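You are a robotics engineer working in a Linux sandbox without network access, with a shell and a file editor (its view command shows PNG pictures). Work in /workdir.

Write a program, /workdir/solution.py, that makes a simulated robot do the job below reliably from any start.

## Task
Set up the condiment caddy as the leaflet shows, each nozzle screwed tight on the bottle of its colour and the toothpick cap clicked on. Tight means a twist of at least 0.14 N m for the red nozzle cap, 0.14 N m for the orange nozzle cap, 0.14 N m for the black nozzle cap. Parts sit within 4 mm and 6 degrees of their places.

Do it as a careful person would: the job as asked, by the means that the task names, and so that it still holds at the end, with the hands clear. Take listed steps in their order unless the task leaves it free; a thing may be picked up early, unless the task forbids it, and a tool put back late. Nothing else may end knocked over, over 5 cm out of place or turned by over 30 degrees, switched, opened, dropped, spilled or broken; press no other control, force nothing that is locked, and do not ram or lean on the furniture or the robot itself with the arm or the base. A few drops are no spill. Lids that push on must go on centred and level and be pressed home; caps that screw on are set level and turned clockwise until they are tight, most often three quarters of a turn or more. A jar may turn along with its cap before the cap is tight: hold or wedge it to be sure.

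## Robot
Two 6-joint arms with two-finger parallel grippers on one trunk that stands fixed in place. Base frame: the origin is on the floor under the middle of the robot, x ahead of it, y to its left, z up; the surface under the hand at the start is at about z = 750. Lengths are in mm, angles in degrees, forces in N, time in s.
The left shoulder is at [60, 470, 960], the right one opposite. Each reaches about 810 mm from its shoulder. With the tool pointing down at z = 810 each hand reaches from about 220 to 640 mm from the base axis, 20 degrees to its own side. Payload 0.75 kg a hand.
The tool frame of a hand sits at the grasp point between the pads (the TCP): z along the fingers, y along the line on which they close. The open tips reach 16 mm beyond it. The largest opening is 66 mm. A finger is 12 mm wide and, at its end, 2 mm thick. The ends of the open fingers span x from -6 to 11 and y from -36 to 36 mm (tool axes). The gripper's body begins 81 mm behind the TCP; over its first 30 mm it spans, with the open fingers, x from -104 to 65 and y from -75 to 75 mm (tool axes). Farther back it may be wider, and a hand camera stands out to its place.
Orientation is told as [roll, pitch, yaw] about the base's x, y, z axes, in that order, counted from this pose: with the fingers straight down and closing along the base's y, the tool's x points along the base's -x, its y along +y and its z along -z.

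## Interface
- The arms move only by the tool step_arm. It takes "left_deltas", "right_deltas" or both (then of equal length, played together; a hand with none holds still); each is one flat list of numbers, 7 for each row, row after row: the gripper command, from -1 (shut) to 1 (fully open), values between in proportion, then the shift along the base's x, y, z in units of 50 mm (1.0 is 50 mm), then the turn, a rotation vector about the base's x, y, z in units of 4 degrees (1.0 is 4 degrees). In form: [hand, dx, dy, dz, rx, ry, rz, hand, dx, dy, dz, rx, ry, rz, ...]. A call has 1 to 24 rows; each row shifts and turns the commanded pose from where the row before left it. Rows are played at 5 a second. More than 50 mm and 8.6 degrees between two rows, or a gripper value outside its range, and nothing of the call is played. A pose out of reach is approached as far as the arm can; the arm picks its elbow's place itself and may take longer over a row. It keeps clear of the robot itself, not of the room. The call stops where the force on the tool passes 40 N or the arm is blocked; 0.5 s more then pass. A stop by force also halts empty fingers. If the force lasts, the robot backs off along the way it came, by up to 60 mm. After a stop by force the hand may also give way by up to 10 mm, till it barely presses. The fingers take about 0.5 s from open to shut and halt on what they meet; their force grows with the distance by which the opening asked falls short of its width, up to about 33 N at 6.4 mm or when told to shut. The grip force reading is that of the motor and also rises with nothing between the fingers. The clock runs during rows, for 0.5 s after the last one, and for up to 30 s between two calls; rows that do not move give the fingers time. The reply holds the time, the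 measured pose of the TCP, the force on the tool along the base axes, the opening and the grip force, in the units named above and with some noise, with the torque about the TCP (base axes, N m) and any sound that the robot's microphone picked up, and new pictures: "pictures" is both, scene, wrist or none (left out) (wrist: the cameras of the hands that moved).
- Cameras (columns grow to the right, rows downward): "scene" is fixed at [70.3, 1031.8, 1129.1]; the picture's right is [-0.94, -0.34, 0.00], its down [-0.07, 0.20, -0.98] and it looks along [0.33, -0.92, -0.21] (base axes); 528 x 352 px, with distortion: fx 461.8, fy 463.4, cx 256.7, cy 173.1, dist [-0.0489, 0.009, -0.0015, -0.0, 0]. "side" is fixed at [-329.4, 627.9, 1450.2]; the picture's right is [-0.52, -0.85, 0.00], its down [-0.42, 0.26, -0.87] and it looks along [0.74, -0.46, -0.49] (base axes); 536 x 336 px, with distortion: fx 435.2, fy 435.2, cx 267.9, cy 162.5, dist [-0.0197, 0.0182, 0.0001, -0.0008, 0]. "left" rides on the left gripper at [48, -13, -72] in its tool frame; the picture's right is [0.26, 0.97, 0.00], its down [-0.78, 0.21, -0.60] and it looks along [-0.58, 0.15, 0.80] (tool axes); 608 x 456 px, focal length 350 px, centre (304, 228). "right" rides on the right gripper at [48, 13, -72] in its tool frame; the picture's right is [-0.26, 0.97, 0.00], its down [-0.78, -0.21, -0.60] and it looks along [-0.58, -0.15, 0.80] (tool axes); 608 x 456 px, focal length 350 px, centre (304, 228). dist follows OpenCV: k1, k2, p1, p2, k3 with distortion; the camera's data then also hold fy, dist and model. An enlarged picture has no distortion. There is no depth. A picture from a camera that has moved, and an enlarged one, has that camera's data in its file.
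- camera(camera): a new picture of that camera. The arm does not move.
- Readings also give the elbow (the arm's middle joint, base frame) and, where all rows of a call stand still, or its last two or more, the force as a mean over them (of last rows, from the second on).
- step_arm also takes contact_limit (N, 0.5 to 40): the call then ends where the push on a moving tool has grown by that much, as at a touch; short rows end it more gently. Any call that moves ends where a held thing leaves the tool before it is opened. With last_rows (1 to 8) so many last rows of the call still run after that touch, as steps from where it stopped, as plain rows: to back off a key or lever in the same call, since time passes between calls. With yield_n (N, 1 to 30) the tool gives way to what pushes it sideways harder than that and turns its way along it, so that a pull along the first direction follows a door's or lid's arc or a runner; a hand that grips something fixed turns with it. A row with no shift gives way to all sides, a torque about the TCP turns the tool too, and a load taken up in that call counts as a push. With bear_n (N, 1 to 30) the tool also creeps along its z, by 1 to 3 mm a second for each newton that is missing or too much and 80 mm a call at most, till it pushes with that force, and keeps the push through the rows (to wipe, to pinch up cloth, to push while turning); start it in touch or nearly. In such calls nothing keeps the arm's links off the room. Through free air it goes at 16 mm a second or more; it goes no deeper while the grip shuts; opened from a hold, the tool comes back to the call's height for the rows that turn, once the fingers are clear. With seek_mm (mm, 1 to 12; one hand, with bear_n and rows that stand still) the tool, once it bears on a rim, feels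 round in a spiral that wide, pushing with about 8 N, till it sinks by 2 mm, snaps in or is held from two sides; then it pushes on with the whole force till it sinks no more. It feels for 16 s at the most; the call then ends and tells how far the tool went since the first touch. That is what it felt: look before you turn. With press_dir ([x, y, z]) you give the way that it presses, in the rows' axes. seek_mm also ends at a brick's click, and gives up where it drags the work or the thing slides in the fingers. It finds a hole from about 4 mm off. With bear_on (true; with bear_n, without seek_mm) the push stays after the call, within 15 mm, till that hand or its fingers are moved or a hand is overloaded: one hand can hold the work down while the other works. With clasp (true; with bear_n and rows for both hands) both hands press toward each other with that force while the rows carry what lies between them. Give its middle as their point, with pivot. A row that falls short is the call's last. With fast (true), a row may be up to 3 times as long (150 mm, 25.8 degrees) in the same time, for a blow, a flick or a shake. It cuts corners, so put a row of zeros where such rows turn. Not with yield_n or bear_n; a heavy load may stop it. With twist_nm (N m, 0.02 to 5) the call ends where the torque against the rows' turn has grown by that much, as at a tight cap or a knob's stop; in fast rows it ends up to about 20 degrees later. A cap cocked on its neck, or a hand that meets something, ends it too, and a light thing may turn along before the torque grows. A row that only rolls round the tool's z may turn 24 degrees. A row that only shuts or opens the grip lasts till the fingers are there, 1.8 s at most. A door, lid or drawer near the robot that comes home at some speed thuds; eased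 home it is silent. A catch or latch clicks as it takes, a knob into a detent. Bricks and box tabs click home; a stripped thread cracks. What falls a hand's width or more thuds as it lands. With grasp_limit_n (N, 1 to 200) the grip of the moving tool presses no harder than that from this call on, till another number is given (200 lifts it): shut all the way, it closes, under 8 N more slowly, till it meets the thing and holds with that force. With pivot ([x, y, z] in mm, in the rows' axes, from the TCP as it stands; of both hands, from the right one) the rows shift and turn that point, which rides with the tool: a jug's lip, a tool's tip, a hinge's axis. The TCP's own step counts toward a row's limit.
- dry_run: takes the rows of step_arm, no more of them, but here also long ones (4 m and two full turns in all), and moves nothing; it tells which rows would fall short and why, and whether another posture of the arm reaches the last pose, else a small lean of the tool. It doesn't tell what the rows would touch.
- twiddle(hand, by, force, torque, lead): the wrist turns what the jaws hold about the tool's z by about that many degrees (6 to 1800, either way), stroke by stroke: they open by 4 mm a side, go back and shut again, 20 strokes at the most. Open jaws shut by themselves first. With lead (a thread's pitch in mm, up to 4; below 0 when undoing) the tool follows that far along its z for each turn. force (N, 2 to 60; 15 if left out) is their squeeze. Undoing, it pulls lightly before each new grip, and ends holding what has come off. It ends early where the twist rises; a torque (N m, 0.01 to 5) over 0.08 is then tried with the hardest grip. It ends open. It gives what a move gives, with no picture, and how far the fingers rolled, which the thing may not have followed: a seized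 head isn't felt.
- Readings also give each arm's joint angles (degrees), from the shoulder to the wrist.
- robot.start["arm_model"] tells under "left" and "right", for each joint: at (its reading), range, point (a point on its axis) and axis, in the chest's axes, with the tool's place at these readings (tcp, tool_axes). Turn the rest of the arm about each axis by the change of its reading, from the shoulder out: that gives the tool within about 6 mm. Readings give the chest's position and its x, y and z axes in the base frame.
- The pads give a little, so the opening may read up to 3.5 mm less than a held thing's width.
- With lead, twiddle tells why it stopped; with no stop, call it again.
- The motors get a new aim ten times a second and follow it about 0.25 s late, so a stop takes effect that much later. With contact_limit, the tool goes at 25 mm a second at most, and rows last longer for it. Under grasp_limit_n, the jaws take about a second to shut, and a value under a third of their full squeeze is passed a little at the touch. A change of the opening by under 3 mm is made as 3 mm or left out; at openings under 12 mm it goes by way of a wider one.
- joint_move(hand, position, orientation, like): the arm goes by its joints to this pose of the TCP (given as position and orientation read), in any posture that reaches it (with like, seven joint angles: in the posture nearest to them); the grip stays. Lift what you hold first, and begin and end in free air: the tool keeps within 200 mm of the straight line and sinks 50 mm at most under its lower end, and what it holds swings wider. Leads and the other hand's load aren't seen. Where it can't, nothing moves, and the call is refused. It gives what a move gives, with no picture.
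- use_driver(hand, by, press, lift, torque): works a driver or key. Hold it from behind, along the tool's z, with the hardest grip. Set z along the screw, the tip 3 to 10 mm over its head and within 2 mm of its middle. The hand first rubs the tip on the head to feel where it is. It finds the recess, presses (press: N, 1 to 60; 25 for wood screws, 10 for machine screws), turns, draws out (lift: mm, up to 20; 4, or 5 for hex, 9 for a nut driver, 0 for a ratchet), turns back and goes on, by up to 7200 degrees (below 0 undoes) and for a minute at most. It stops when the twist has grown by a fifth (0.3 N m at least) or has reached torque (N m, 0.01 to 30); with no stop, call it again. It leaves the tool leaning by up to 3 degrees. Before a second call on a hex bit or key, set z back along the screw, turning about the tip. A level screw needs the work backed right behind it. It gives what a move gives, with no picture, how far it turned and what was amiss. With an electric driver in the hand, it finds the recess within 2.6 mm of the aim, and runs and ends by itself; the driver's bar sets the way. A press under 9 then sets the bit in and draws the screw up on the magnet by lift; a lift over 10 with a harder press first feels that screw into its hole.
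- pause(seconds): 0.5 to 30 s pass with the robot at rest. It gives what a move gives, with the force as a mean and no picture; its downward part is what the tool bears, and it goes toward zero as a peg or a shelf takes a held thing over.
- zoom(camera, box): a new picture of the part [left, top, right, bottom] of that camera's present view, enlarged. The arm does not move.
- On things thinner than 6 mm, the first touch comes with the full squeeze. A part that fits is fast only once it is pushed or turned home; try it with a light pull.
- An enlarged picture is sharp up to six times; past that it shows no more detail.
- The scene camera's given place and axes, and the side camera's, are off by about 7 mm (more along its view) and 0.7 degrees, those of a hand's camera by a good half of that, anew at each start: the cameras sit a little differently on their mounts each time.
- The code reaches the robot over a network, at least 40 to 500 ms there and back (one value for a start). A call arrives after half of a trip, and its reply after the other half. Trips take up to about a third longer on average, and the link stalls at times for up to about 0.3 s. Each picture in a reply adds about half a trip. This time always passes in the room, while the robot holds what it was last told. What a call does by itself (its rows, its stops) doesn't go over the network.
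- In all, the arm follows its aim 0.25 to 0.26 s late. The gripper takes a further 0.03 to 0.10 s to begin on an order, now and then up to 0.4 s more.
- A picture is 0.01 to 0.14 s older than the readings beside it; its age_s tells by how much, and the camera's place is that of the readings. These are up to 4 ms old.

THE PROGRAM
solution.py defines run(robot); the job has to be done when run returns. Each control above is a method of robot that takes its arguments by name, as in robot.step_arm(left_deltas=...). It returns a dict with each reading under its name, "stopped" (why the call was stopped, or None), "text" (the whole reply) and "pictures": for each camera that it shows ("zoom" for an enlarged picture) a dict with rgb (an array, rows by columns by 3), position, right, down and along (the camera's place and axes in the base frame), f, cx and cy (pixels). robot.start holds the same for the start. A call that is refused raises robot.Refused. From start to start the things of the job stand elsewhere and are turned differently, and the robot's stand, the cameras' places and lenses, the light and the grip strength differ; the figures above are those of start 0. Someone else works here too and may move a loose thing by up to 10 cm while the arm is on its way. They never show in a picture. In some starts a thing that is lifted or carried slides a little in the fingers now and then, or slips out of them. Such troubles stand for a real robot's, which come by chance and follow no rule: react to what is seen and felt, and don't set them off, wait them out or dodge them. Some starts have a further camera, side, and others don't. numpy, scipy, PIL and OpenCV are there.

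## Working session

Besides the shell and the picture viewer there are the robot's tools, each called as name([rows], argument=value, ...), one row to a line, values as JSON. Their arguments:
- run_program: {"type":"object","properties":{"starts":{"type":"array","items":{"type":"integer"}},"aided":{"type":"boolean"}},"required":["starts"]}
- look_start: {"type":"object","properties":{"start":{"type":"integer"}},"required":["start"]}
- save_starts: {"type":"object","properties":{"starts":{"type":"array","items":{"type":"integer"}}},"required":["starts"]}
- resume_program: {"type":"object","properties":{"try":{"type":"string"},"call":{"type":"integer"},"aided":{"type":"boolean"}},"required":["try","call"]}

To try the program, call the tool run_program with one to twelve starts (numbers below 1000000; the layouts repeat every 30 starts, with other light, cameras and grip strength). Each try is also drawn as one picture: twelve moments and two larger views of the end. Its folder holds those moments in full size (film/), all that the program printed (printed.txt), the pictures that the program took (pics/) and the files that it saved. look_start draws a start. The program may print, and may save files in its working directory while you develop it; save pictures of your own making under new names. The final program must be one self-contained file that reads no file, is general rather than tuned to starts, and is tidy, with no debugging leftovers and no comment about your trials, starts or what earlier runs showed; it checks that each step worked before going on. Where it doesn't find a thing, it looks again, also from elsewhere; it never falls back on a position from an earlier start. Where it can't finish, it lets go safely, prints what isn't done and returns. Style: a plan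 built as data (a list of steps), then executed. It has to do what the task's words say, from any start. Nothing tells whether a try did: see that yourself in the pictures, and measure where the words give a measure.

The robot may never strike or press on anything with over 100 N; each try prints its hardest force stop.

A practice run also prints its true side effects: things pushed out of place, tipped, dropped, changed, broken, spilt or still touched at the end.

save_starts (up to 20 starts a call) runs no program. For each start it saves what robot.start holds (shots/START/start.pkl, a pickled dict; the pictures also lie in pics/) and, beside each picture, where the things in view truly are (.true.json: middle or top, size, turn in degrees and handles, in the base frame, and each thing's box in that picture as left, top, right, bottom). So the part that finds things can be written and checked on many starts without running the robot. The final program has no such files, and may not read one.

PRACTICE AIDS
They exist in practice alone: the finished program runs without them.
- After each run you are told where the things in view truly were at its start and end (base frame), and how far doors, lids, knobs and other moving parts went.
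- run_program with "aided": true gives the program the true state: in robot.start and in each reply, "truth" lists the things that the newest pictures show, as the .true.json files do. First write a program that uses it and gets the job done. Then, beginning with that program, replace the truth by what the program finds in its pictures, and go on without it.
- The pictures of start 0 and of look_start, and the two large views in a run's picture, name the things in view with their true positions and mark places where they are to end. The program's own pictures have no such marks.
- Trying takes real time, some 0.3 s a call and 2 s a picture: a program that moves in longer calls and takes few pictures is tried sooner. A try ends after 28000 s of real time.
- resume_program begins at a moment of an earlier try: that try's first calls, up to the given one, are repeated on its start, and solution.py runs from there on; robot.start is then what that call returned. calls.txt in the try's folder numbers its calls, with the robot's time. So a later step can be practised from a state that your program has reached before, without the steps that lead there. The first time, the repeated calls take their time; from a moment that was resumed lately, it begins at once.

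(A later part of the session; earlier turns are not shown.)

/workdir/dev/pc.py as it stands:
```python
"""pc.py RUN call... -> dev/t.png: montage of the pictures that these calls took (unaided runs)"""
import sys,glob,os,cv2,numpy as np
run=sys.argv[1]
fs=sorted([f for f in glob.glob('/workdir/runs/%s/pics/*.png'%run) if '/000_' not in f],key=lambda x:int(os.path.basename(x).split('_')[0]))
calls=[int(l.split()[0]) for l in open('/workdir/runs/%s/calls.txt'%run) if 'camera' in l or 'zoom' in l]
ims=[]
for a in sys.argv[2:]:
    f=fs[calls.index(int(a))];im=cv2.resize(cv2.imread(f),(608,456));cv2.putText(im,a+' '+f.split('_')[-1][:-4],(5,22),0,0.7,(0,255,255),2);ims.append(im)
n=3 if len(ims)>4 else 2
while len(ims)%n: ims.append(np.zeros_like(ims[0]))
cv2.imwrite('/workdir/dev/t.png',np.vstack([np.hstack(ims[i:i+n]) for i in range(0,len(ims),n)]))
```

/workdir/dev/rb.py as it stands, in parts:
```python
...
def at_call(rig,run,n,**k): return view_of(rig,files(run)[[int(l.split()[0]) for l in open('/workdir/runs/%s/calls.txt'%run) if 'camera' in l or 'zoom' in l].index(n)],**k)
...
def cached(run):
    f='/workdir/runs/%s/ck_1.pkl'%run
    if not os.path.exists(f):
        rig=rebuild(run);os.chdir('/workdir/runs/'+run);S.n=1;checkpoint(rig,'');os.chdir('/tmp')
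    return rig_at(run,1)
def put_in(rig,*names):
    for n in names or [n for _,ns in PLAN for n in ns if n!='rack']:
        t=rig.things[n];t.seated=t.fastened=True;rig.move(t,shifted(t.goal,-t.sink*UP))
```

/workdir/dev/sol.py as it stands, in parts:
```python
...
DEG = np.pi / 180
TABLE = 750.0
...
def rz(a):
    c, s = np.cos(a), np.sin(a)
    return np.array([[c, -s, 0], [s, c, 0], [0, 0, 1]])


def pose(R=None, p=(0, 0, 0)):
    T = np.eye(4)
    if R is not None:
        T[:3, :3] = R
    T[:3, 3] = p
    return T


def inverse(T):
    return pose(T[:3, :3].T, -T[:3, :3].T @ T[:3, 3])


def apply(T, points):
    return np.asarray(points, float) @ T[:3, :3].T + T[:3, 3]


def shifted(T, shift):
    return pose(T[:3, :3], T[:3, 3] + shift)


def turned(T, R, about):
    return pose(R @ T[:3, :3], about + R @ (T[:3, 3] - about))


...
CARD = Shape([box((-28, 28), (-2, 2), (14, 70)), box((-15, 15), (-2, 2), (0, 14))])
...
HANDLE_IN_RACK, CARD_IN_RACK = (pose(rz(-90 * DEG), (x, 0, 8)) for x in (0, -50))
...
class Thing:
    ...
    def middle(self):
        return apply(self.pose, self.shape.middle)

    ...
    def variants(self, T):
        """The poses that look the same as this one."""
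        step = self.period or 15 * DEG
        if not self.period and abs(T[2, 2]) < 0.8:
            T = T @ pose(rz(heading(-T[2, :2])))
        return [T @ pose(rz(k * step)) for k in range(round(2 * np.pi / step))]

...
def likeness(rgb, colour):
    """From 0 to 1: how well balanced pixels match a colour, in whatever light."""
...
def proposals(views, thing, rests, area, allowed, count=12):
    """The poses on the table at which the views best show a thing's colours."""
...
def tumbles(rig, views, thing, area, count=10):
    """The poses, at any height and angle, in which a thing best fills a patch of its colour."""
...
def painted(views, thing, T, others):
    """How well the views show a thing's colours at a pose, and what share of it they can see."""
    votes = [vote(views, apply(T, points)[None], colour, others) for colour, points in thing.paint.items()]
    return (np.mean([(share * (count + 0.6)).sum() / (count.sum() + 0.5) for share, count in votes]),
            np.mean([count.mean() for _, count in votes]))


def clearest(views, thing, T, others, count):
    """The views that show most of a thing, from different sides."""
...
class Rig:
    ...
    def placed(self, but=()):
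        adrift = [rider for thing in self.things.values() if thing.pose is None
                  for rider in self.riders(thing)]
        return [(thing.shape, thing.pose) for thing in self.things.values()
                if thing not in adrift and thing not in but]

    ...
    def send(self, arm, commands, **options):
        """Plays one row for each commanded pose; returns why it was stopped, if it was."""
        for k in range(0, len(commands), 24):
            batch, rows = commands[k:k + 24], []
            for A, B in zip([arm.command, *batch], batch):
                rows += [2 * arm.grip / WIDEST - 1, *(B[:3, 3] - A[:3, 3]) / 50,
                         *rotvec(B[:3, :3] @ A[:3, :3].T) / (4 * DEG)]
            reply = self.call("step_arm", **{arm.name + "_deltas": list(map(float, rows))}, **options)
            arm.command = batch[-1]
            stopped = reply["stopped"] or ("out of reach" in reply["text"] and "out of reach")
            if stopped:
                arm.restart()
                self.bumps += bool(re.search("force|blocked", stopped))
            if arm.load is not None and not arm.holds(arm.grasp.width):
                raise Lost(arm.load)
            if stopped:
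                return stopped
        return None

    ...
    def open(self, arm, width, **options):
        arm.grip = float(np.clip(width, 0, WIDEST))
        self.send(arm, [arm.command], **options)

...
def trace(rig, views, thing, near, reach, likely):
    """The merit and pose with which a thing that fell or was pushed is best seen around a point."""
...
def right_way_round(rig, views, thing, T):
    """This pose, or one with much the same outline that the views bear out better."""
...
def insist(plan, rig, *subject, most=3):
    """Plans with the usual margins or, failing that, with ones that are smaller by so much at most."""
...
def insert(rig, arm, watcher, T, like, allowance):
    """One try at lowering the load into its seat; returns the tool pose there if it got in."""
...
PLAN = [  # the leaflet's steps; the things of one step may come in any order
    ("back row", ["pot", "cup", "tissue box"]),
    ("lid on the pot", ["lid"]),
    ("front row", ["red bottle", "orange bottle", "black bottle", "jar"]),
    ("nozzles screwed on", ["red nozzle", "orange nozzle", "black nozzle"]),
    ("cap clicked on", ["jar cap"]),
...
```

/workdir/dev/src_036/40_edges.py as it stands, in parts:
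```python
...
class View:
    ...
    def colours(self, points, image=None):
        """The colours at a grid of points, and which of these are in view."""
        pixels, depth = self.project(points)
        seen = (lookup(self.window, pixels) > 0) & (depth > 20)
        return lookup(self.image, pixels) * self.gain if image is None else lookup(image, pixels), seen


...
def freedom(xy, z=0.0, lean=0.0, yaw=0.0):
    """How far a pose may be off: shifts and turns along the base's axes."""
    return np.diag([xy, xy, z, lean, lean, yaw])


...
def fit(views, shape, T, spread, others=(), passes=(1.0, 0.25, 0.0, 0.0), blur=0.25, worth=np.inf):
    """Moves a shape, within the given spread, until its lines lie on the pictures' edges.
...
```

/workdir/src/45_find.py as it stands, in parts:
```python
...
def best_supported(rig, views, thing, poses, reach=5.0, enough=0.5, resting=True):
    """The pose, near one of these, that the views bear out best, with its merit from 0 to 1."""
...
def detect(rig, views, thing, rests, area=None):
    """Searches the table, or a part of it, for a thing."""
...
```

```bash
cd /workdir && cat src/65_search.py
```

```text
# ---------------------------------------------------------------- looking for things

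SURE = 0.22


def survey(rig, views, count=6):
    """Adds views of those parts of the table that have been seen least."""
    cells = box(np.arange(220, 790, 40), np.arange(-560, 430, 40), [TABLE + 20])

    def shows(view):
        pixels, depth = view.project(cells)
        seen = view.inside(pixels, 20) & (depth > 0) & view.clear(cells)
        return seen * np.minimum(1, 430 / norm(cells - view.camera[:3, 3])) ** 3

    for arm in [arm for arm in rig.arms if arm.load is None]:
        park(rig, rig.other(arm))
        views.append(rig.snap(arm))
        choices = []
        for target in RANDOM.permutation(cells[cells[:, 1] * arm.side > -150])[:120]:
            choices += [(q, shows(views[-1].taken_at(q))) for q in viewpoints(rig, arm, target, (290, 420), 1)]
        known = sum(map(shows, views))
        chosen = []
        for _ in range(count):
            q, seen = max(choices, key=lambda choice: choice[1] @ (1 + known) ** -2.0)
            choices = [choice for choice in choices if abs(choice[0] - q).max() > 12 * DEG]
            chosen.append(q)
            known = known + seen
        for q in sorted(chosen, key=lambda q: q[0] * arm.side):
            views.append(view_from(rig, arm, q))


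def views_around(rig, points, count, distances=(230, 360), facing=None):
    """Views of some points, which may face some way, from different sides; so many by each free hand."""
    target, placed = (points.min(axis=0) + points.max(axis=0)) / 2, rig.placed()
    views, known = [], np.zeros(len(points))

    def merit(choice):
        _, eye, seen = choice
        apart = min([1] + [angle(eye - target, view.camera[:3, 3] - target) for view in views])
        return (0.05 + (seen / (1 + known)).mean()) * apart

    def sees(eye):
        square = 1 if facing is None else np.clip(1.5 * facing @ unit(eye - target), 0, 1)
        return unhidden(points, eye, placed) * square

    for arm in [arm for arm in rig.arms if arm.load is None]:
        park(rig, rig.other(arm))
        choices = [(q, eye, sees(eye))
                   for q in viewpoints(rig, arm, target, distances, 30)
                   for eye in [(arm.tool(q) @ arm.mount)[:3, 3]]]
        for _ in range(min(count, len(choices))):
            q, _, seen = max(choices, key=merit)
            views.append(view_from(rig, arm, q))
            known += seen
    return views


def near_seat(thing, T, reach):
    """Whether a pose is about over the thing's seat."""
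    return (thing.base is not None and thing.base.pose is not None
            and norm(T[:2, 3] - thing.goal[:2, 3]) < reach)


def recognise_card(rig, views):
    """Finds the card beside the handle, and with it the rack in which both stand."""
    handle, card, rack = (rig.things[name] for name in ("handle", "card", "rack"))
    places = [P @ inverse(HANDLE_IN_RACK) @ CARD_IN_RACK for P in handle.variants(handle.pose)]
    merit, T = best_supported(rig, views, card, places, 3)
    if merit > SURE / 3:
        card.pose, rack.pose, rack.confirmed = T, T @ inverse(CARD_IN_RACK), True


def note(rig, views, thing, T):
    """Notes where a thing was found, and what follows from that."""
    rig.move(thing, T)
    if thing.shape is LEAFLET:
        rig.room[LEAFLET_STAND] = T @ inverse(pose(LEAFLET_LEAN))
    if thing.shape is HANDLE and rig.things["card"].taken_from is None and T[2, 2] > 0.999:
        recognise_card(rig, views)


def recognise(rig, views, thing):
    """Notes where the views show a thing as it is at the start; tells whether they do."""
    merit, T = detect(rig, views, thing, thing.rests)
    if thing.shape is LEAFLET and T is not None and merit < 0.35:
        beside = [T @ pose(p=(x, 0, 0)) for x in range(-160, 161, 20)]
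        merit, T = best_supported(rig, views, thing, beside, 12)
    if merit > SURE * (0.5 if thing.shape is LEAFLET else 1):
        note(rig, views, thing, T)
    return thing.pose is not None


def look_round(rig):
    """Calibrates the arms and finds all things."""
    views = calibrate(rig)
    for _ in range(3):
        survey(rig, views)
        rig.table = table_corners(views)
        rig.room[WALL] = pose(p=(0, min(-600, rig.table[0][1]), 0))
        missing = [thing for thing in rig.things.values()
                   if thing.pose is None and not recognise(rig, views, thing)]
        if not any(thing.grips for thing in missing):
            break
    rig.unknown = []


def on_table(thing, T):
    return shifted(T, (TABLE - apply(T, thing.shape.corners)[:, 2].min()) * UP)


def rested(thing, T):
    """The pose in which a thing would lie or stand if it sank from here onto the table."""
    ups = [P[2, :3] for rest in (*thing.rests, *thing.falls) for P in thing.variants(rest)]
    up = T[:3, :3] @ max(ups, key=lambda up: up @ T[2, :3])
    return on_table(thing, turned(T, swing(up, UP), apply(T, thing.shape.middle)))


def trace(rig, views, thing, near, reach, likely):
    """The merit and pose with which a thing that fell or was pushed is best seen around a point."""
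    area = near[:2] - reach - thing.shape.radius / 2, near[:2] + reach + thing.shape.radius / 2
    best = better(best_supported(rig, views, thing, likely),
                  detect(rig, views, thing, (*thing.rests, *thing.falls), area))
    if not thing.grips or (best[0] > 0.5 and best[1][2, 2] > 0.999):
        return best
    leaning = tumbles(rig, views, thing, area)
    leaning += [shifted(best[1], z * UP) for z in (0, 8, 18, 32) if best[0]]
    free = best_supported(rig, views, thing, leaning, 4.5, 1, False)
    sunk = [rested(thing, T) for T in (free[1], *leaning[:4]) if T is not None]
    return better(best, best_supported(rig, views, thing, sunk, 5, 1), free)


def end_faces(thing):
    """Points on a thing's foot and on its top, and the way that each faces."""
    half, height = thing.shape.high[1], thing.shape.high[2]
    disc = np.vstack([ring(0, half * share)[::4] for share in (0.2, 0.35, 0.5, 0.65)])
    return [(disc, -UP), (disc + height * UP, UP)]


def openness(views, thing, T, others):
    """Above 0 if the end that is open at this pose looks less even than a closed one would."""
    evidence = 0.01 * T[2, 2]
    for disc, normal in end_faces(thing):
        points, shades = apply(T, disc), []
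        for view in views:
            (rgb,), (seen,) = view.colours(points[None])
            seen &= view.clear(points, others)
            if seen.mean() > 0.8 and T[:3, :3] @ normal @ unit(view.camera[:3, 3] - points[0]) > 0.3:
                shades.append(norm(np.log(rgb[seen] + 15).std(axis=0)))
        if shades:
            open_end = disc[0, 2] == thing.hollow[0]
            evidence += np.log((np.median(shades) + 0.01) / thing.hollow[1]) * (1 if open_end else -1)
    return evidence


def right_way_round(rig, views, thing, T):
    """This pose, or one with much the same outline that the views bear out better."""
    others = rig.placed([thing])
    if thing.hollow and openness(views, thing, T, others) < 0:
        return T @ pose(rx(np.pi), thing.shape.high * UP)
    if thing.telltale is None or (T[2, 2] > 0.9 and thing.shape is not TISSUE_BOX):
        return T
    (points, mistakes), colour = thing.telltale, next(iter(thing.paint))
    best = max([T, *(T @ M for M in mistakes)], key=lambda P: 0.01 * P[2, 2] + vote(
        views, apply(P, points)[None], colour, others)[0].mean())
    return T if best is T else better((0.0, best), best_supported(rig, views, thing, [best], 3))[1]


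def look_closer(rig, views, thing, T):
    """Adds close views of a thing's likely pose, of its ends too; returns what they bear out."""
    rig.move(thing, T)
    dots = thing.dots(20)
    points, facing = [dots], [np.tile(UP, (len(dots), 1))]
    for disc, normal in end_faces(thing) if thing.hollow else ():
        points.append(apply(T, disc[::4]))
        facing.append(np.tile(T[:3, :3] @ normal, (len(disc[::4]), 1)))
    middle, size = thing.middle, thing.shape.radius
    try:
        views += views_around(rig, np.vstack(points), 3, (170 + size, 250 + size), np.vstack(facing))
    finally:
        thing.pose = None
    return trace(rig, views, thing, middle, 40, [T])


def locate(rig, thing):
    """Looks for a thing again: around where it was last seen, then on the whole table."""
    if thing.searches == 3:
        raise Trouble(f"the {thing.name} stays lost")
    views, best, last = [], (0.0, None), thing.last_seen
    for reach in (130, 220, None) if last is not None else (None,):
        if last is not None:
            near = np.r_[apply(last, thing.shape.middle)[:2], TABLE]
            wary = box((-130, 130), (-130, 130), (0, min(thing.shape.high[2], 125)))
            rig.unknown = [(Shape([wary], step=999), pose(p=near))]
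        if reach is None:
            survey(rig, views)
            found = detect(rig, views, thing, (*thing.rests, *thing.falls))
        else:
            around = near + box((-0.6, 0, 0.6), (-0.6, 0, 0.6), [15 / reach]) * reach
            views += views_around(rig, around, 3, (130 + reach, 230 + reach))
            likely = [last, thing.taken_from, thing.goal if near_seat(thing, last, 25) else None]
            found = trace(rig, views, thing, near, reach, [T for T in likely if T is not None])
        if found[0] > SURE / 2 and not (found[0] > 0.45 and found[1][2, 2] > 0.999):
            found = look_closer(rig, views, thing, found[1])
        rig.unknown, best = [], better(best, found)
        if best[0] > 0.3:
            break
    if best[0] < SURE:
        thing.searches += 1
        raise Trouble(f"the {thing.name} is not to be found")
    note(rig, views, thing, right_way_round(rig, views, thing, best[1]))
    thing.confirmed = last is not None and distance(thing, thing.pose, last) < 5
    if near_seat(thing, thing.pose, 9) and abs(thing.pose[2, 3] - thing.goal[2, 3]) < 9:
        check_seat(rig, views, thing)


def take_stock(rig):
    """Looks over the table for whether the loose things still are where they were."""
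    views = []
    survey(rig, views, 4)
    for thing in rig.things.values():
        if thing.grips and thing.pose is not None and not thing.seated and not rig.holder(thing):
            if clearest(views, thing, thing.pose, rig.placed([thing]), 1) and best_supported(
                    rig, views, thing, [thing.pose])[0] < SURE / 2:
                rig.forget(thing)
                locate(rig, thing)
```

```bash
cd /workdir && awk '$2<150' runs/039_start73/calls.txt | tr '\n' ';' | sed 's/step_arm/S/g; s/ s / /g; s/camera/C/g' | cut -c1-2500; echo; grep -n "def recognise" -A 48 src/45_find.py
```

```text
1 2.2 S;2 5.1 S;3 5.2 C;4 9.2 S;5 9.3 C;6 13.2 S;7 13.3 C;8 17.9 S;9 18.0 C;10 21.9 S;11 22.1 C;12 26.3 S;13 26.4 C;14 30.1 S;15 30.2 C;16 33.6 S;17 33.7 C;18 36.9 S;19 41.0 S;20 41.2 C;21 45.4 S;22 45.5 C;23 49.8 S;24 49.9 C;25 53.2 S;26 53.3 C;27 58.0 S;28 58.1 C;29 62.4 S;30 62.5 C;31 66.4 S;32 66.5 C;33 70.5 S;34 70.6 C;35 71.2 C;36 74.6 S;37 74.8 C;38 77.5 S;39 77.6 C;40 81.3 S;41 81.5 C;42 84.4 S;43 84.5 C;44 87.0 S;45 87.1 C;46 92.7 S;47 92.8 C;48 95.1 S;49 95.2 C;50 99.5 S;51 99.6 C;52 102.3 S;53 102.5 C;54 105.6 S;55 105.7 C;56 109.2 S;57 109.3 C;58 111.9 S;59 112.0 C;60 115.2 S;61 115.3 C;62 149.0 S;63 149.1 C;
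```

```bash
cd /workdir && cat > /tmp/a.py <<'E'
import sys;sys.path.insert(0,'/workdir/dev')
from rb import *
run='039_start73'
rig=cached(run)
calls=[int(l.split()[0]) for l in open('/workdir/runs/%s/calls.txt'%run) if 'camera' in l or 'zoom' in l]
views=[at_call(rig,run,n) for n in calls if n<=61]
handle, card, rack = (rig.things[name] for name in ("handle", "card", "rack"))
print(list(rig.things))
keep={t:t.pose for t in rig.things.values()}
for t in list(rig.things.values())[3:]: t.pose=None
print('handle',detect(rig,views,handle,handle.rests)[0],handle.pose[:3,3])
for P in handle.variants(handle.pose):
    T=P @ inverse(HANDLE_IN_RACK) @ CARD_IN_RACK
    m,T2=best_supported(rig,views,card,[T],3);print('card',T[:3,3].round(0),round(m,2),None if T2 is None else T2[:3,3].round(0))
    m,T2=best_supported(rig,views,rack,[P @ inverse(HANDLE_IN_RACK)],3);print('rack',round(m,2),None if T2 is None else T2[:3,3].round(0))
print('free card',detect(rig,views,card,card.rests))
E
OMP_NUM_THREADS=1 python3 /tmp/a.py; grep -n "^def best_supported" -B 45 -A 45 src/45_find.py
```

```text
['caddy', 'leaflet', 'handle', 'card', 'rack', 'red bottle', 'orange bottle', 'black bottle', 'tissue box', 'jar', 'pot', 'lid', 'cup', 'jar cap', 'chopstick bundle', 'red nozzle', 'orange nozzle', 'black nozzle']
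handle 0.3954631511034714 [686.13 190.67 758.  ]
card [733. 208. 758.] 0.25 [747. 213. 758.]
rack 0.09 [685. 190. 750.]
card [639. 173. 758.] 0.25 [639. 173. 758.]
rack 0.09 [685. 190. 750.]
free card (np.float64(0.06718085541757586), array([[   1.  ,   -0.  ,    0.  ,  533.79],
       [   0.  ,    1.  ,    0.  , -583.22],
       [   0.  ,    0.  ,    1.  ,  758.  ],
       [   0.  ,    0.  ,    0.  ,    1.  ]]))
125-    for step in 0.8 ** np.arange(14):
126-        change = step * RANDOM.normal(size=(2400, 6)) * (np.arange(2400) % 30 > 0)[:, None]
127-        middles = middles[best].repeat(30, axis=0) + change[:, :3] * shape.radius / 6
128-        turns = Rotation.from_rotvec(0.4 * change[:, 3:]).as_matrix() @ turns[best].repeat(30, axis=0)
129-        best = score(middles, turns).reshape(80, 30).argmax(axis=1) + 30 * np.arange(80)
130-    chosen = []
131-    for k in best[np.argsort(-score(middles[best], turns[best]))]:
132-        T = pose(turns[k], middles[k] - turns[k] @ shape.middle)
133-        if len(chosen) < count and all(distance(thing, T, P) > 0.3 * shape.radius for P in chosen):
134-            chosen.append(T)
135-    return chosen
136-
137-
138-def painted(views, thing, T, others):
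139-    """How well the views show a thing's colours at a pose, and what share of it they can see."""
140-    votes = [vote(views, apply(T, points)[None], colour, others) for colour, points in thing.paint.items()]
141-    return (np.mean([(share * (count + 0.6)).sum() / (count.sum() + 0.5) for share, count in votes]),
142-            np.mean([count.mean() for _, count in votes]))
143-
144-
145-def clearest(views, thing, T, others, count):
146-    """The views that show most of a thing, from different sides."""
147-    points, chosen = apply(T, thing.shape.skin), []
148-    merit = {}
149-    for view in views:
150-        pixels, depth = view.project(points)
151-        seen = view.inside(pixels) & (depth > 20)
152-        if seen.any():
153-            merit[view] = view.clear(points[seen], others).sum() / np.sqrt(depth[seen].mean())
154-    while merit and len(chosen) < count:
155-        chosen.append(max(merit, key=merit.get))
156-        del merit[chosen[-1]]
157-        for view in merit:
158-            apart = angle(*(v.camera[:3, 3] - points.mean(axis=0) for v in (view, chosen[-1])))
159-            merit[view] *= min(1, 0.6 + apart)
160-    return chosen
161-
162-
163-def borne(rig, thing, T):
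164-    """Whether something would hold a thing up at this pose."""
165-    skin = apply(T, thing.shape.skin)
166-    supports = Obstacles([*rig.room.items(), *rig.placed([thing])])
167-    return skin[:, 2].min() > TABLE - 7 and supports.gaps(skin).min() < 7
168-
169-
170:def best_supported(rig, views, thing, poses, reach=5.0, enough=0.5, resting=True):
171-    """The pose, near one of these, that the views bear out best, with its merit from 0 to 1."""
172-    others, best = rig.placed([thing]), (0.0, None)
173-    turn = np.clip(2 * reach / thing.shape.radius, 3 * DEG, 18 * DEG)
174-    for T in poses:
175-        spread = freedom(reach, 0, 0, turn * bool(thing.period or abs(T[2, 2]) < 0.99))
176-        found = fit(clearest(views, thing, T, others, 4), thing.shape, T,
177-                    spread if resting else freedom(reach, reach, turn, turn), others, blur=0.6)
178-        merit = found.support * np.sqrt(painted(views, thing, found.pose, others)[0])
179-        if not resting:
180-            merit *= 0.87 if borne(rig, thing, found.pose) else 0.2
181-        best = better(best, (merit, found.pose))
182-        if merit > enough:
183-            break
184-    return best
185-
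186-
187-def better(*candidates):
188-    return max(candidates, key=lambda candidate: candidate[0])
189-
190-
191-def detect(rig, views, thing, rests, area=None):
192-    """Searches the table, or a part of it, for a thing."""
193-    area = rig.table if area is None else area
194-    grid = table_grid(*area)
195-    cells = grid.reshape(-1, 3)
196-    known = Obstacles([(shape, T) for shape, T in [*rig.room.items(), *rig.placed([thing])]
197-                       if shape is not RACK or thing.topple is not None])
198-    allowed = (rig.inside_table(cells) > 0) & (known.gaps(cells + 14 * UP, floor=False) > 8)
199-    unexplained = [view.without(rig.placed([thing])) for view in views]
200-    poses = proposals(unexplained, thing, rests, area, np.float32(allowed).reshape(grid.shape[:2]))
201-    return best_supported(rig, views, thing, poses, max(5, thing.shape.radius / 18))
202-
203-
204-def table_corners(views):
205-    """The near right and the far left corner of the table."""
206-    grid = table_grid((120, -720), (700, 620))
207-
208-    def edges(axis):
209-        total, count, step = 0, 0, 2.5 * np.eye(3)[axis]
210-        for view in views:
211-            (a, seen), (b, _) = view.colours(grid + step), view.colours(grid - step)
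212-            change = norm(cv2.blur(np.log((a + 8) / (b + 8)), (15, 1) if axis else (1, 15)))
213-            total, count = total + seen * change ** 2 / (change ** 2 + 0.04), count + seen
214-        return cv2.blur(total / (count + 0.5), (1, 3) if axis else (3, 1))
215-
```

```bash
cd /workdir && cat > /tmp/a.py <<'E'
import sys;sys.path.insert(0,'/workdir/dev')
from rb import *
import time
run='039_start73'
rig=cached(run)
put_in(rig,*[n for _,ns in PLAN[:6] for n in ns])
calls=[int(l.split()[0]) for l in open('/workdir/runs/%s/calls.txt'%run) if 'camera' in l or 'zoom' in l]
print([c for c in calls if 655<c<760])
handle, card, rack = (rig.things[name] for name in ("handle", "card", "rack"))
true_rack=rack.pose
ghost=shifted(card.pose,[108,40,0])
views=[at_call(rig,run,n) for n in calls if 696<=n<=716]
print(len(views),[ (v.arm.name,v.camera[:3,3].round(0)) for v in views])
for name,R in(('flipped',ghost@inverse(CARD_IN_RACK)@pose(rz(0))),('true',true_rack)):
    rack.pose=R if name=='true' else turned(true_rack,rz(np.pi),true_rack[:3,3]+[7,2.5,0])
    card.pose=None
    m,T=trace(rig,views,card,np.r_[ghost[:2,3],TABLE],130,[ghost]);print(name,round(m,2),T.round(2))
    T=right_way_round(rig,views,card,T);card.pose=T;print(card.middle.round(0),T[:3,2].round(2))
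    t=time.time();w=insist(plan_transfer,rig,card);print(w and (w[0],w[1],w[2].arm.name,w[2].grasp.tilt/DEG),time.time()-t)
    if not w: print(insist(plan_pick,rig,card))
E
OMP_NUM_THREADS=1 python3 /tmp/a.py; grep -n "^def vote" -A 16 src/45_find.py; grep -n "^def viewpoints" -A 32 src/*.py | cut -d- -f3-
```

```text
[656, 658, 660, 662, 664, 666, 669, 671, 673, 675, 678, 680, 682, 685, 687, 689, 692, 694, 696, 698, 700, 702, 704, 706, 708, 710, 712, 714, 716, 719, 721, 723, 728, 730, 732, 735, 737, 744, 746, 748, 751, 753, 755]
11 [('left', array([ 278.,  437., 1130.])), ('left', array([ 194.,  128., 1047.])), ('left', array([ 333.,   62., 1072.])), ('left', array([ 311.,   68., 1082.])), ('left', array([ 348.,  108., 1115.])), ('left', array([ 362.,  286., 1064.])), ('left', array([184., 471., 986.])), ('right', array([ 281., -425., 1141.])), ('right', array([ 175.,  -45., 1032.])), ('right', array([ 202., -173., 1040.])), ('right', array([ 132., -131., 1083.]))]
flipped 0.07 [[ -0.84  -0.14  -0.52 693.35]
 [ -0.1    0.99  -0.11 369.91]
 [  0.53  -0.05  -0.85 829.98]
 [  0.     0.     0.     1.  ]]
[677. 368. 791.] [-0.82 -0.21  0.53]
(np.float64(4.363516362928463), 'hands', 'left', np.float64(39.99999999999999)) 0.4604814052581787
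true 0.07 [[  0.99  -0.01   0.11 680.69]
 [  0.03   0.99  -0.14 376.85]
 [ -0.11   0.14   0.98 752.35]
 [  0.     0.     0.     1.  ]]
[685. 372. 787.] [ 0.11 -0.14  0.98]
(np.float64(4.894052131767312), 'hands', 'left', np.float64(39.99999999999999)) 0.26335906982421875
26:def vote(views, points, colour, others=None):
27-    """The share of the views that show a colour at each of a grid of points, and their number."""
28-    total, count = np.zeros(points.shape[:2]), np.zeros(points.shape[:2])
29-    for view in views:
30-        rgb, seen = view.colours(points, view.lines if colour == "line" else None)
31-        if others is not None:
32-            seen &= view.clear(points[0], others)
33-        total[seen] += rgb[seen] if colour == "line" else likeness(rgb[seen], colour)
34-        count += seen
35-    return total / (count + 0.6), count
36-
37-
38-def table_grid(low, high, z=0.0):
39-    xs, ys = (np.arange(a, b, CELL) for a, b in zip(low, high))
40-    return np.stack([*np.meshgrid(xs, ys), np.full((len(ys), len(xs)), TABLE + z)], -1)
41-
42-
src/60_calibrate.py:18:def viewpoints(rig, arm, target, distances, count, wide=1.0, room=30):
    """Random clear postures from which the hand's camera is turned to a point."""
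    obstacles, found = rig.obstacles(arm), []
    outward = heading(target - arm.shoulder)
    for _ in range(count * 15):
        axes = tool_axes(outward + wide * RANDOM.uniform(-60, 60) * DEG,
                         RANDOM.uniform(-35, 35) * DEG, wide * RANDOM.uniform(-25, 25) * DEG)
        q = aimed(arm, target, RANDOM.uniform(*distances), axes)
        if (q is not None and arm.tool(q)[0, 3] > NEAREST + 30
                and rig.gap(arm, q, obstacles, WIDEST) > room):
            found.append(q)
            if len(found) == count:
                break
    return found


def view_from(rig, arm, q):
    rig.travel(arm, q, 6)
    if arm.grip < WIDEST:
        rig.open(arm, WIDEST)
    return rig.snap(arm)


def park(rig, arm):
    """Moves an arm out of the other's way."""
    place = arm.shoulder + [270, -30 * arm.side, 110]
    q = arm.joints(pose(tool_axes(0, 0), place))
    if abs(q - arm.aim).max() > 2 * DEG:
        rig.travel(arm, q, 0)


def caddy_candidates(view):
    """Poses at which the picture shows dark pockets in a bright top, laid out as the caddy's."""
```

```bash
cd /workdir && python3 dev/pc.py 039_start73 678 680 682 689 692 694 719 721 723 && awk '$2>1160 && $2<1480' runs/039_start73/calls.txt | awk '{if($2-p>8)print $1,$2-p; p=$2}' | tr '\n' ';'
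```

```text
652 1161.7;684 8.8;695 14.3;696 8.9;724 9.6;738 11.5;756 12.1;774 11.1;
```

View /workdir/dev/t.png

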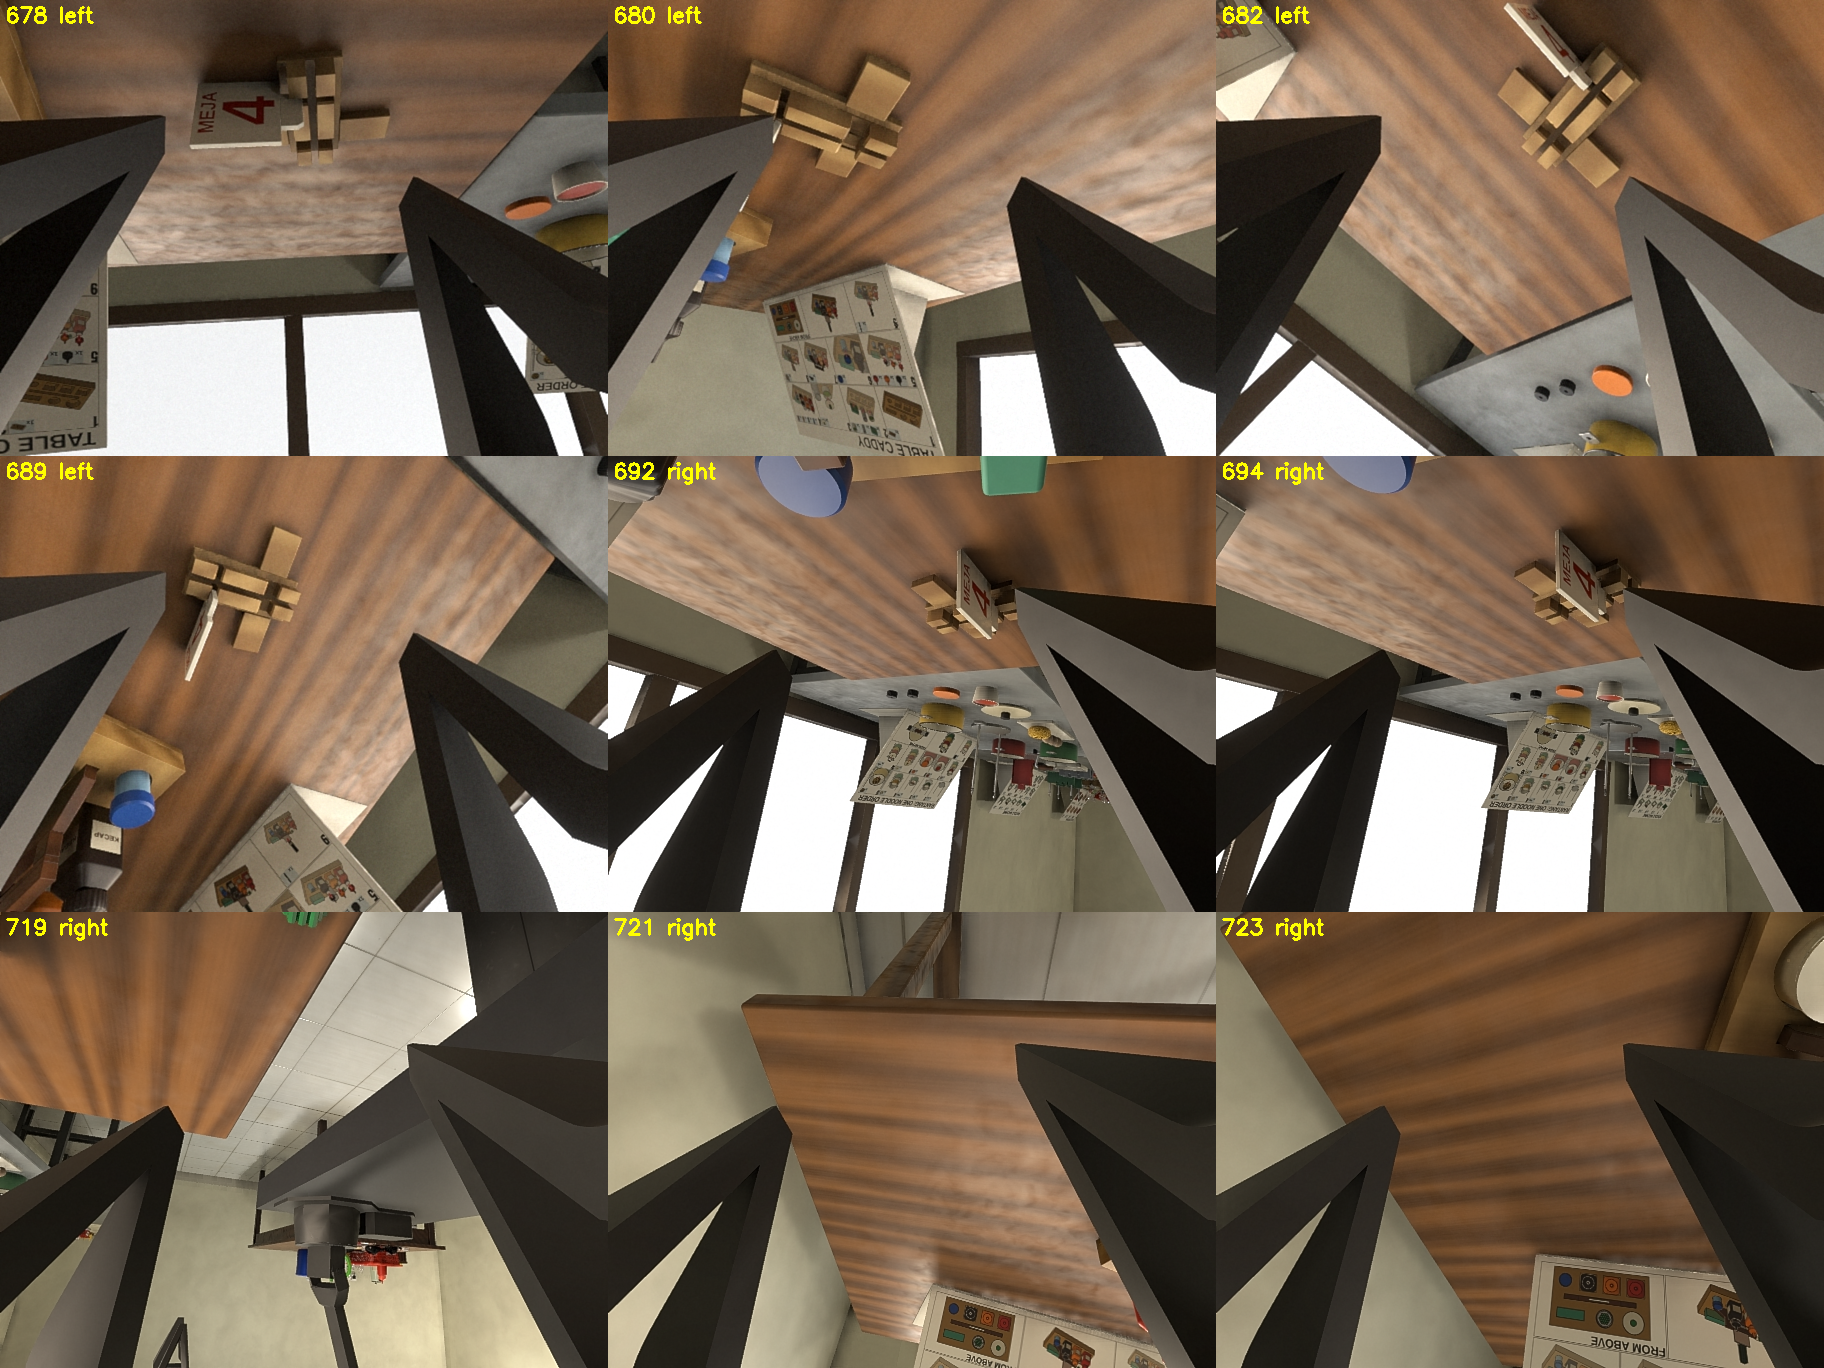

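```bash
cd /workdir && sed -n 1,124p src/45_find.py && cat > /tmp/a.py <<'E'
import sys;sys.path.insert(0,'/workdir/dev')
from rb import *
import time
run='039_start73'
rig=cached(run)
put_in(rig,*[n for _,ns in PLAN[:6] for n in ns])
calls=[int(l.split()[0]) for l in open('/workdir/runs/%s/calls.txt'%run) if 'camera' in l or 'zoom' in l]
handle, card, rack = (rig.things[name] for name in ("handle", "card", "rack"))
true_rack=rack.pose
ghost=shifted(card.pose,[108,40,0])
for hi,reach in((683,130),(695,220)):
  views=[at_call(rig,run,n) for n in calls if 678<=n<=hi]
  for name in('flipped','true'):
    rack.pose=true_rack if name=='true' else turned(true_rack,rz(np.pi),true_rack[:3,3]+[7,2.5,0])
    card.pose=None
    m,T=trace(rig,views,card,np.r_[ghost[:2,3],TABLE],reach,[ghost]);print(hi,name,round(m,2))
    T=right_way_round(rig,views,card,T);card.pose=T;print(card.middle.round(0),T[:3,2].round(2),T[:3,1].round(2))
    t=time.time();w=insist(plan_transfer,rig,card);print(w and (w[0],w[1],w[2].arm.name,w[2].grasp.tilt/DEG),time.time()-t)
    if not w: print(insist(plan_pick,rig,card))
E
OMP_NUM_THREADS=1 python3 /tmp/a.py
```

```text
# ---------------------------------------------------------------- finding things

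TABLE_COLOUR = np.array([125, 95, 66])
COLOURS = {  # in shade, in bright light, and how closely the hue keeps to that
    "wood": ((88, 59, 33), (200, 160, 155), 0.08), "beech": ((160, 117, 62), (220, 184, 134), 0.06),
    "pale": ((135, 130, 100), (255, 255, 245), 0.07), "grey": ((34, 31, 27), (218, 222, 223), 0.06),
    "relish": ((70, 84, 28), (125, 140, 90), 0.09), "teal": ((37, 67, 52), (116, 196, 160), 0.13),
    "green": ((17, 40, 19), (97, 167, 108), 0.16), "sky": ((53, 62, 66), (173, 217, 242), 0.09),
    "blue": ((24, 31, 53), (89, 139, 236), 0.18), "brown": ((32, 20, 14), (130, 62, 24), 0.065),
    "red": ((54, 8, 1), (243, 91, 75), 0.17), "orange": ((73, 28, 1), (255, 160, 66), 0.18),
    "black": ((17, 9, 4), (50, 46, 44), 0.1), "paper": ((110, 98, 76), (200, 204, 215), 0.05)}
CELL = 4.0
TABLE_SIZE = np.array([700, 1004])


def likeness(rgb, colour):
    """From 0 to 1: how well balanced pixels match a colour, in whatever light."""
    dark, bright, hue = COLOURS[colour]
    axes = np.float32([[1 / hue, 0, 1.6], [-1 / hue, -1 / hue, 1.6], [0, 1 / hue, 1.6]])
    dark, bright, shade = (np.log(np.float32(x) + 8) @ axes for x in (dark, bright, rgb))
    shade, track = shade - dark, bright - dark
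    shade -= np.clip(shade @ track / (track @ track), 0, 1)[..., None] * track
    return np.exp(-np.einsum("...i,...i", shade, shade) / 4)


def vote(views, points, colour, others=None):
    """The share of the views that show a colour at each of a grid of points, and their number."""
    total, count = np.zeros(points.shape[:2]), np.zeros(points.shape[:2])
    for view in views:
        rgb, seen = view.colours(points, view.lines if colour == "line" else None)
        if others is not None:
            seen &= view.clear(points[0], others)
        total[seen] += rgb[seen] if colour == "line" else likeness(rgb[seen], colour)
        count += seen
    return total / (count + 0.6), count


def table_grid(low, high, z=0.0):
    xs, ys = (np.arange(a, b, CELL) for a, b in zip(low, high))
    return np.stack([*np.meshgrid(xs, ys), np.full((len(ys), len(xs)), TABLE + z)], -1)


def outskirts(thing, T):
    """Points on the table around a thing."""
    points = apply(T, thing.shape.corners)
    points = points[points[:, 2] < points[:, 2].min() + 45]
    ways = ring(0, 1)[::6] @ rz(heading(T[:3, 0])).T
    return (points[(points @ ways.T).argmax(axis=0)] + 16 * ways) * (1 - UP)


def proposals(views, thing, rests, area, allowed, count=12):
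    """The poses on the table at which the views best show a thing's colours."""
    grid, found = table_grid(*area), []

    @functools.cache
    def layer(colour, z):
        return np.float32(vote(views, grid + z * UP, colour)[0])

    def share(colour, points):
        return sum(cv2.warpAffine(
            layer(colour, 6 * round(z / 6)), np.array([[1, 0, -x / CELL], [0, 1, -y / CELL]]),
            grid.shape[1::-1], flags=cv2.INTER_NEAREST) for x, y, z in points) / len(points)

    for rest in rests:
        period = thing.period if rest[2, 2] > 0.99 else 2 * np.pi
        step = np.clip(12 / thing.shape.radius, 4 * DEG, 15 * DEG)
        first, last = (-35 * DEG, 35 * DEG) if thing.shape is LEAFLET else (0, period or step)
        for yaw in np.arange(first, last, step):
            T = pose(rz(yaw)) @ rest
            around = outskirts(thing, T)
            score = allowed * np.sqrt(share("wood", around))
            for colour, points in thing.paint.items():
                points = apply(T, points)
                contrast = share(colour, points) - 0.6 * share(colour, around + np.median(points[:, 2]) * UP)
                score *= np.maximum(contrast, 0.01) ** (1 / len(thing.paint))
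            for _ in range(3):
                _, peak, _, (column, row) = cv2.minMaxLoc(score)
                found.append((peak, shifted(T, grid[row, column])))
                cv2.circle(score, (column, row), 6, 0, -1)
    chosen = []
    for peak, T in sorted(found, key=lambda item: -item[0]):
        ends = apply(T, [thing.shape.low, thing.shape.high] if thing.period else
                     [thing.shape.low * UP, thing.shape.high * UP])
        if len(chosen) < count and peak > 0.4 * (chosen[0][0] if chosen else 0.1) and all(
                norm(ends - old).max() > 0.35 * thing.shape.radius for _, _, old in chosen):
            chosen.append((peak, T, ends))
    return [T for _, T, _ in chosen]


def colour_volume(rig, views, thing, grid):
    """How well the views agree on a thing's main colour, in cells over a part of the table."""
    colour, others = next(iter(thing.paint)), [other for other in rig.things.values()
                                               if other is not thing and other.pose is not None]
    views = [view.without([(other.shape, other.pose) for other in others if colour in other.paint])
             for view in views]
    known = Obstacles([*rig.room.items(), *((other.shape, other.pose) for other in others if other.grips)])
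    layers = []
    for z in np.arange(0, 170, CELL):
        share, count = vote(views, grid + z * UP, colour)
        free = known.gaps((grid + z * UP).reshape(-1, 3), floor=False).reshape(share.shape) > -2
        layers.append(free * share * count / (count + 1))
    return np.pad(layers, 1)


def tumbles(rig, views, thing, area, count=10):
    """The poses, at any height and angle, in which a thing best fills a patch of its colour."""
    grid, shape = table_grid(*area), thing.shape
    volume = colour_volume(rig, views, thing, grid)
    cloud = RANDOM.uniform(shape.low - 14, shape.high + 14, (3000, 3))
    outside = np.min([(cloud @ planes[:, :3].T + planes[:, 3]).max(axis=1) for planes in shape.planes], axis=0)
    within, around = cloud[outside < 0][:60], cloud[abs(outside - 10) < 4][:90]

    def score(middles, turns):
        def filling(probes):
            cells = (middles[:, None] + (probes - shape.middle) @ turns.transpose(0, 2, 1) - grid[0, 0]) / CELL
            cells = np.clip(cells[..., ::-1] + 1.5, 0, np.array(volume.shape) - 1).astype(int)
            return volume[cells[..., 0], cells[..., 1], cells[..., 2]].mean(axis=1)

        return filling(within) - 0.8 * filling(around)

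    odds = np.maximum(gaussian_filter(volume, 1) - gaussian_filter(volume, shape.radius / 6), 1e-3).ravel() ** 4
    cells = np.unravel_index(RANDOM.choice(len(odds), 6000, p=odds / odds.sum()), volume.shape)
    middles, turns = grid[0, 0] + CELL * (np.transpose(cells[::-1]) - 1), Rotation.random(6000).as_matrix()
    best = np.argsort(-score(middles, turns))[:80]
683 flipped 0.09
[870.  82. 779.] [-0.12 -0.99  0.03] [ 0.95 -0.12 -0.28]
None 3.4610214233398438
None
683 true 0.09
[868.  64. 779.] [ 0.09  1.   -0.02] [ 0.95 -0.1  -0.29]
None 3.8930323123931885
None
695 flipped 0.21
[889. -47. 781.] [0.13 0.12 0.98] [-0.54 -0.82  0.17]
None 2.1561505794525146
None
695 true 0.21
[906. -29. 779.] [-0.98  0.17 -0.03] [ 0.17  0.86 -0.48]
None 3.524123430252075
None
```

```bash
cd /workdir && cat > /tmp/a.py <<'E'
import sys;sys.path.insert(0,'/workdir/dev')
from rb import *
import time
run='039_start73'
rig=cached(run)
put_in(rig,*[n for _,ns in PLAN[:6] for n in ns])
calls=[int(l.split()[0]) for l in open('/workdir/runs/%s/calls.txt'%run) if 'camera' in l or 'zoom' in l]
handle, card, rack = (rig.things[name] for name in ("handle", "card", "rack"))
card.pose=None
views=[at_call(rig,run,n) for n in calls if 678<=n<=695]
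cands=[pose(rz(a*DEG),(644+dx,175+dy,750))@card.falls[1] for a in range(-100,-40,10) for dx in(-10,0,10) for dy in (-10,0,10)]
rp=rack.pose
for name in ('with rack','no rack'):
    rack.pose=rp if name=='with rack' else None
    m,T=best_supported(rig,views,card,cands,5,1);print(name,m,apply(T,CARD.middle).round(0),T[:3,2].round(2))
    others=rig.placed([card])
    f=fit(clearest(views,card,T,others,4),CARD,T,freedom(2,0,0,3*DEG),others,blur=.6);print(f.support,painted(views,card,T,others))
pts=apply(T,card.paint['pale'])
for v in views:
    (rgb,),(seen,)=v.colours(pts[None]);print(seen.sum(),rgb[seen].mean(0).round(0) if seen.any() else '',likeness(rgb[seen],'pale').round(1), v.arm.gain.round(2))
area=np.array([644,175])-150,np.array([644,175])+150
for P in proposals(views,card,card.falls,area,1.0)[:6]: print(apply(P,CARD.middle).round(0),P[:3,2].round(1))
print('tumbles');
for P in tumbles(rig,views,card,area)[:6]: print(apply(P,CARD.middle).round(0),P[:3,2].round(1))
E
OMP_NUM_THREADS=1 python3 /tmp/a.py; grep -n "class View" -A 75 src/40_edges.py | cut -d- -f2- | sed -n 1,76p
```

```text
with rack 0.33999813319171845 [640. 175. 778.] [-0.04 -1.    0.  ]
0.49806420299915916 (np.float64(0.3826259486859422), np.float64(5.222222222222222))
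no rack 0.24996924090610678 [640. 175. 778.] [-0.04 -1.    0.  ]
0.4397126748405449 (np.float64(0.28837023418290547), np.float64(6.888888888888889))
9 [76. 66. 54.] [0.5 0.5 0.5 0.1 0.  0.2 0.  0.  0. ] [1.13 1.2  1.25]
0  [] [1.13 1.2  1.25]
9 [137. 123. 106.] [0.9 0.9 1.  0.1 0.  0.2 0.  0.  0. ] [1.13 1.2  1.25]
9 [77. 68. 55.] [0.6 0.5 0.6 0.1 0.  0.2 0.  0.  0. ] [1.13 1.2  1.25]
8 [129. 110.  89.] [1.  1.  0.1 0.  0.  0.  0.  0. ] [1.13 1.2  1.25]
9 [134. 121. 104.] [0.9 1.  1.  0.1 0.1 0.1 0.  0.  0. ] [1.13 1.2  1.25]
9 [89. 75. 55.] [0.8 0.8 0.6 0.4 0.  0.3 0.  0.  0. ] [1.08 1.13 1.11]
9 [83. 70. 51.] [0.8 0.7 0.5 0.4 0.  0.3 0.  0.  0. ] [1.08 1.13 1.11]
[646. 165. 778.] [0. 1. 0.]
[646. 173. 785.] [ 0. -0. -1.]
[646. 173. 785.] [-0.  0. -1.]
[646. 181. 778.] [-0. -1.  0.]
[790.  77. 778.] [-0. -1.  0.]
[790.  69. 785.] [-0. -0. -1.]
tumbles
[768.  27. 855.] [ 0.9  0.  -0.4]
[765.  27. 851.] [ 1.  -0.  -0.1]
[788.  49. 851.] [ 0.  -1.  -0.2]
[787.  50. 843.] [-0.   0.1  1. ]
[772.  28. 847.] [ 0.4 -0.1  0.9]
[767.  32. 857.] [ 1.   0.1 -0.2]
12:class View:
    """A picture with its camera's pose and the things that stand in front of the camera."""

    def __init__(self, picture, camera, screens=(), gain=1.0):
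        self.rgb = picture["rgb"]
        self.gain = gain
        self.image = cv2.GaussianBlur(self.rgb.astype(np.float32), (0, 0), 0.7)
        self.focal = picture["f"]
        self.centre = np.array([picture["cx"], picture["cy"]]) - 0.5
        self.size = np.array(self.rgb.shape[1::-1])
        self.camera = camera
        self.screens = list(screens)
        self.arm = self.q = None

    def taken_at(self, q):
        """The same picture, as if its arm had had these joint angles."""
        view, tool = copy.copy(self), self.arm.tool(q)
        view.camera, view.screens = tool @ self.arm.mount, self.arm.fingers(tool, self.arm.opening)
        return view

    def project(self, points):
        """Pixels and depths of points in the base frame."""
        local = (points - self.camera[:3, 3]) @ self.camera[:3, :3]
        depth = local[..., 2]
        return self.centre + self.focal * local[..., :2] / np.maximum(depth, 1)[..., None], depth

    def inside(self, pixels, margin=3):
        return ((pixels > margin) & (pixels < self.size - 1 - margin)).all(axis=-1)

    def clear(self, points, others=()):
        """Which points neither the hand nor the other things hide."""
        return unhidden(points, self.camera[:3, 3], [*self.screens, *others], -0.8)

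    def blanked(self, mask, placed):
        for shape, T in placed:
            for solid in shape.solids:
                pixels, depth = self.project(apply(T, solid))
                if depth.max() > 20:
                    outline = cv2.convexHull(np.clip(pixels, -9000, 9000).astype(np.int32))
                    cv2.fillConvexPoly(mask, outline, 0)
                    cv2.polylines(mask, [outline], True, 0, 6)
        return mask

    def window(self):
        """Ones where the picture shows more than the hand's own fingers."""
        return self.blanked(np.pad(np.ones(self.size[::-1] - 4, np.uint8), 2), self.screens)

    def without(self, placed):
        """The same view with known things left out of its window."""
        view = copy.copy(self)
        view.window = self.blanked(self.window.copy(), placed)
        return view

    def lines(self):
        """From 0 to 1: how clearly a thin bright line runs by each pixel."""
        light = np.log(self.image[..., 2] + 20)
        ridge = cv2.dilate(cv2.morphologyEx(light, cv2.MORPH_TOPHAT, np.ones((7, 7))), np.ones((3, 3)))
        return ridge ** 2 / (ridge ** 2 + 0.06)

    def greens(self):
        """The same view showing only what is green, without its grooves and glints."""
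        red, green, blue = cv2.split(self.image * np.float32(self.gain))
        share = np.clip((green - red - np.maximum(blue - green, 0)) / (green + 20) / 0.12 - 0.35, 0, 1)
        view = copy.copy(self)
        view.image = cv2.merge([cv2.GaussianBlur(
            60 + 40 * cv2.morphologyEx(share, cv2.MORPH_CLOSE, np.ones((9, 9))), (0, 0), 0.7)] * 3)
        return view

    def colours(self, points, image=None):
        """The colours at a grid of points, and which of these are in view."""
        pixels, depth = self.project(points)
        seen = (lookup(self.window, pixels) > 0) & (depth > 20)
        return lookup(self.image, pixels) * self.gain if image is None else lookup(image, pixels), seen
```

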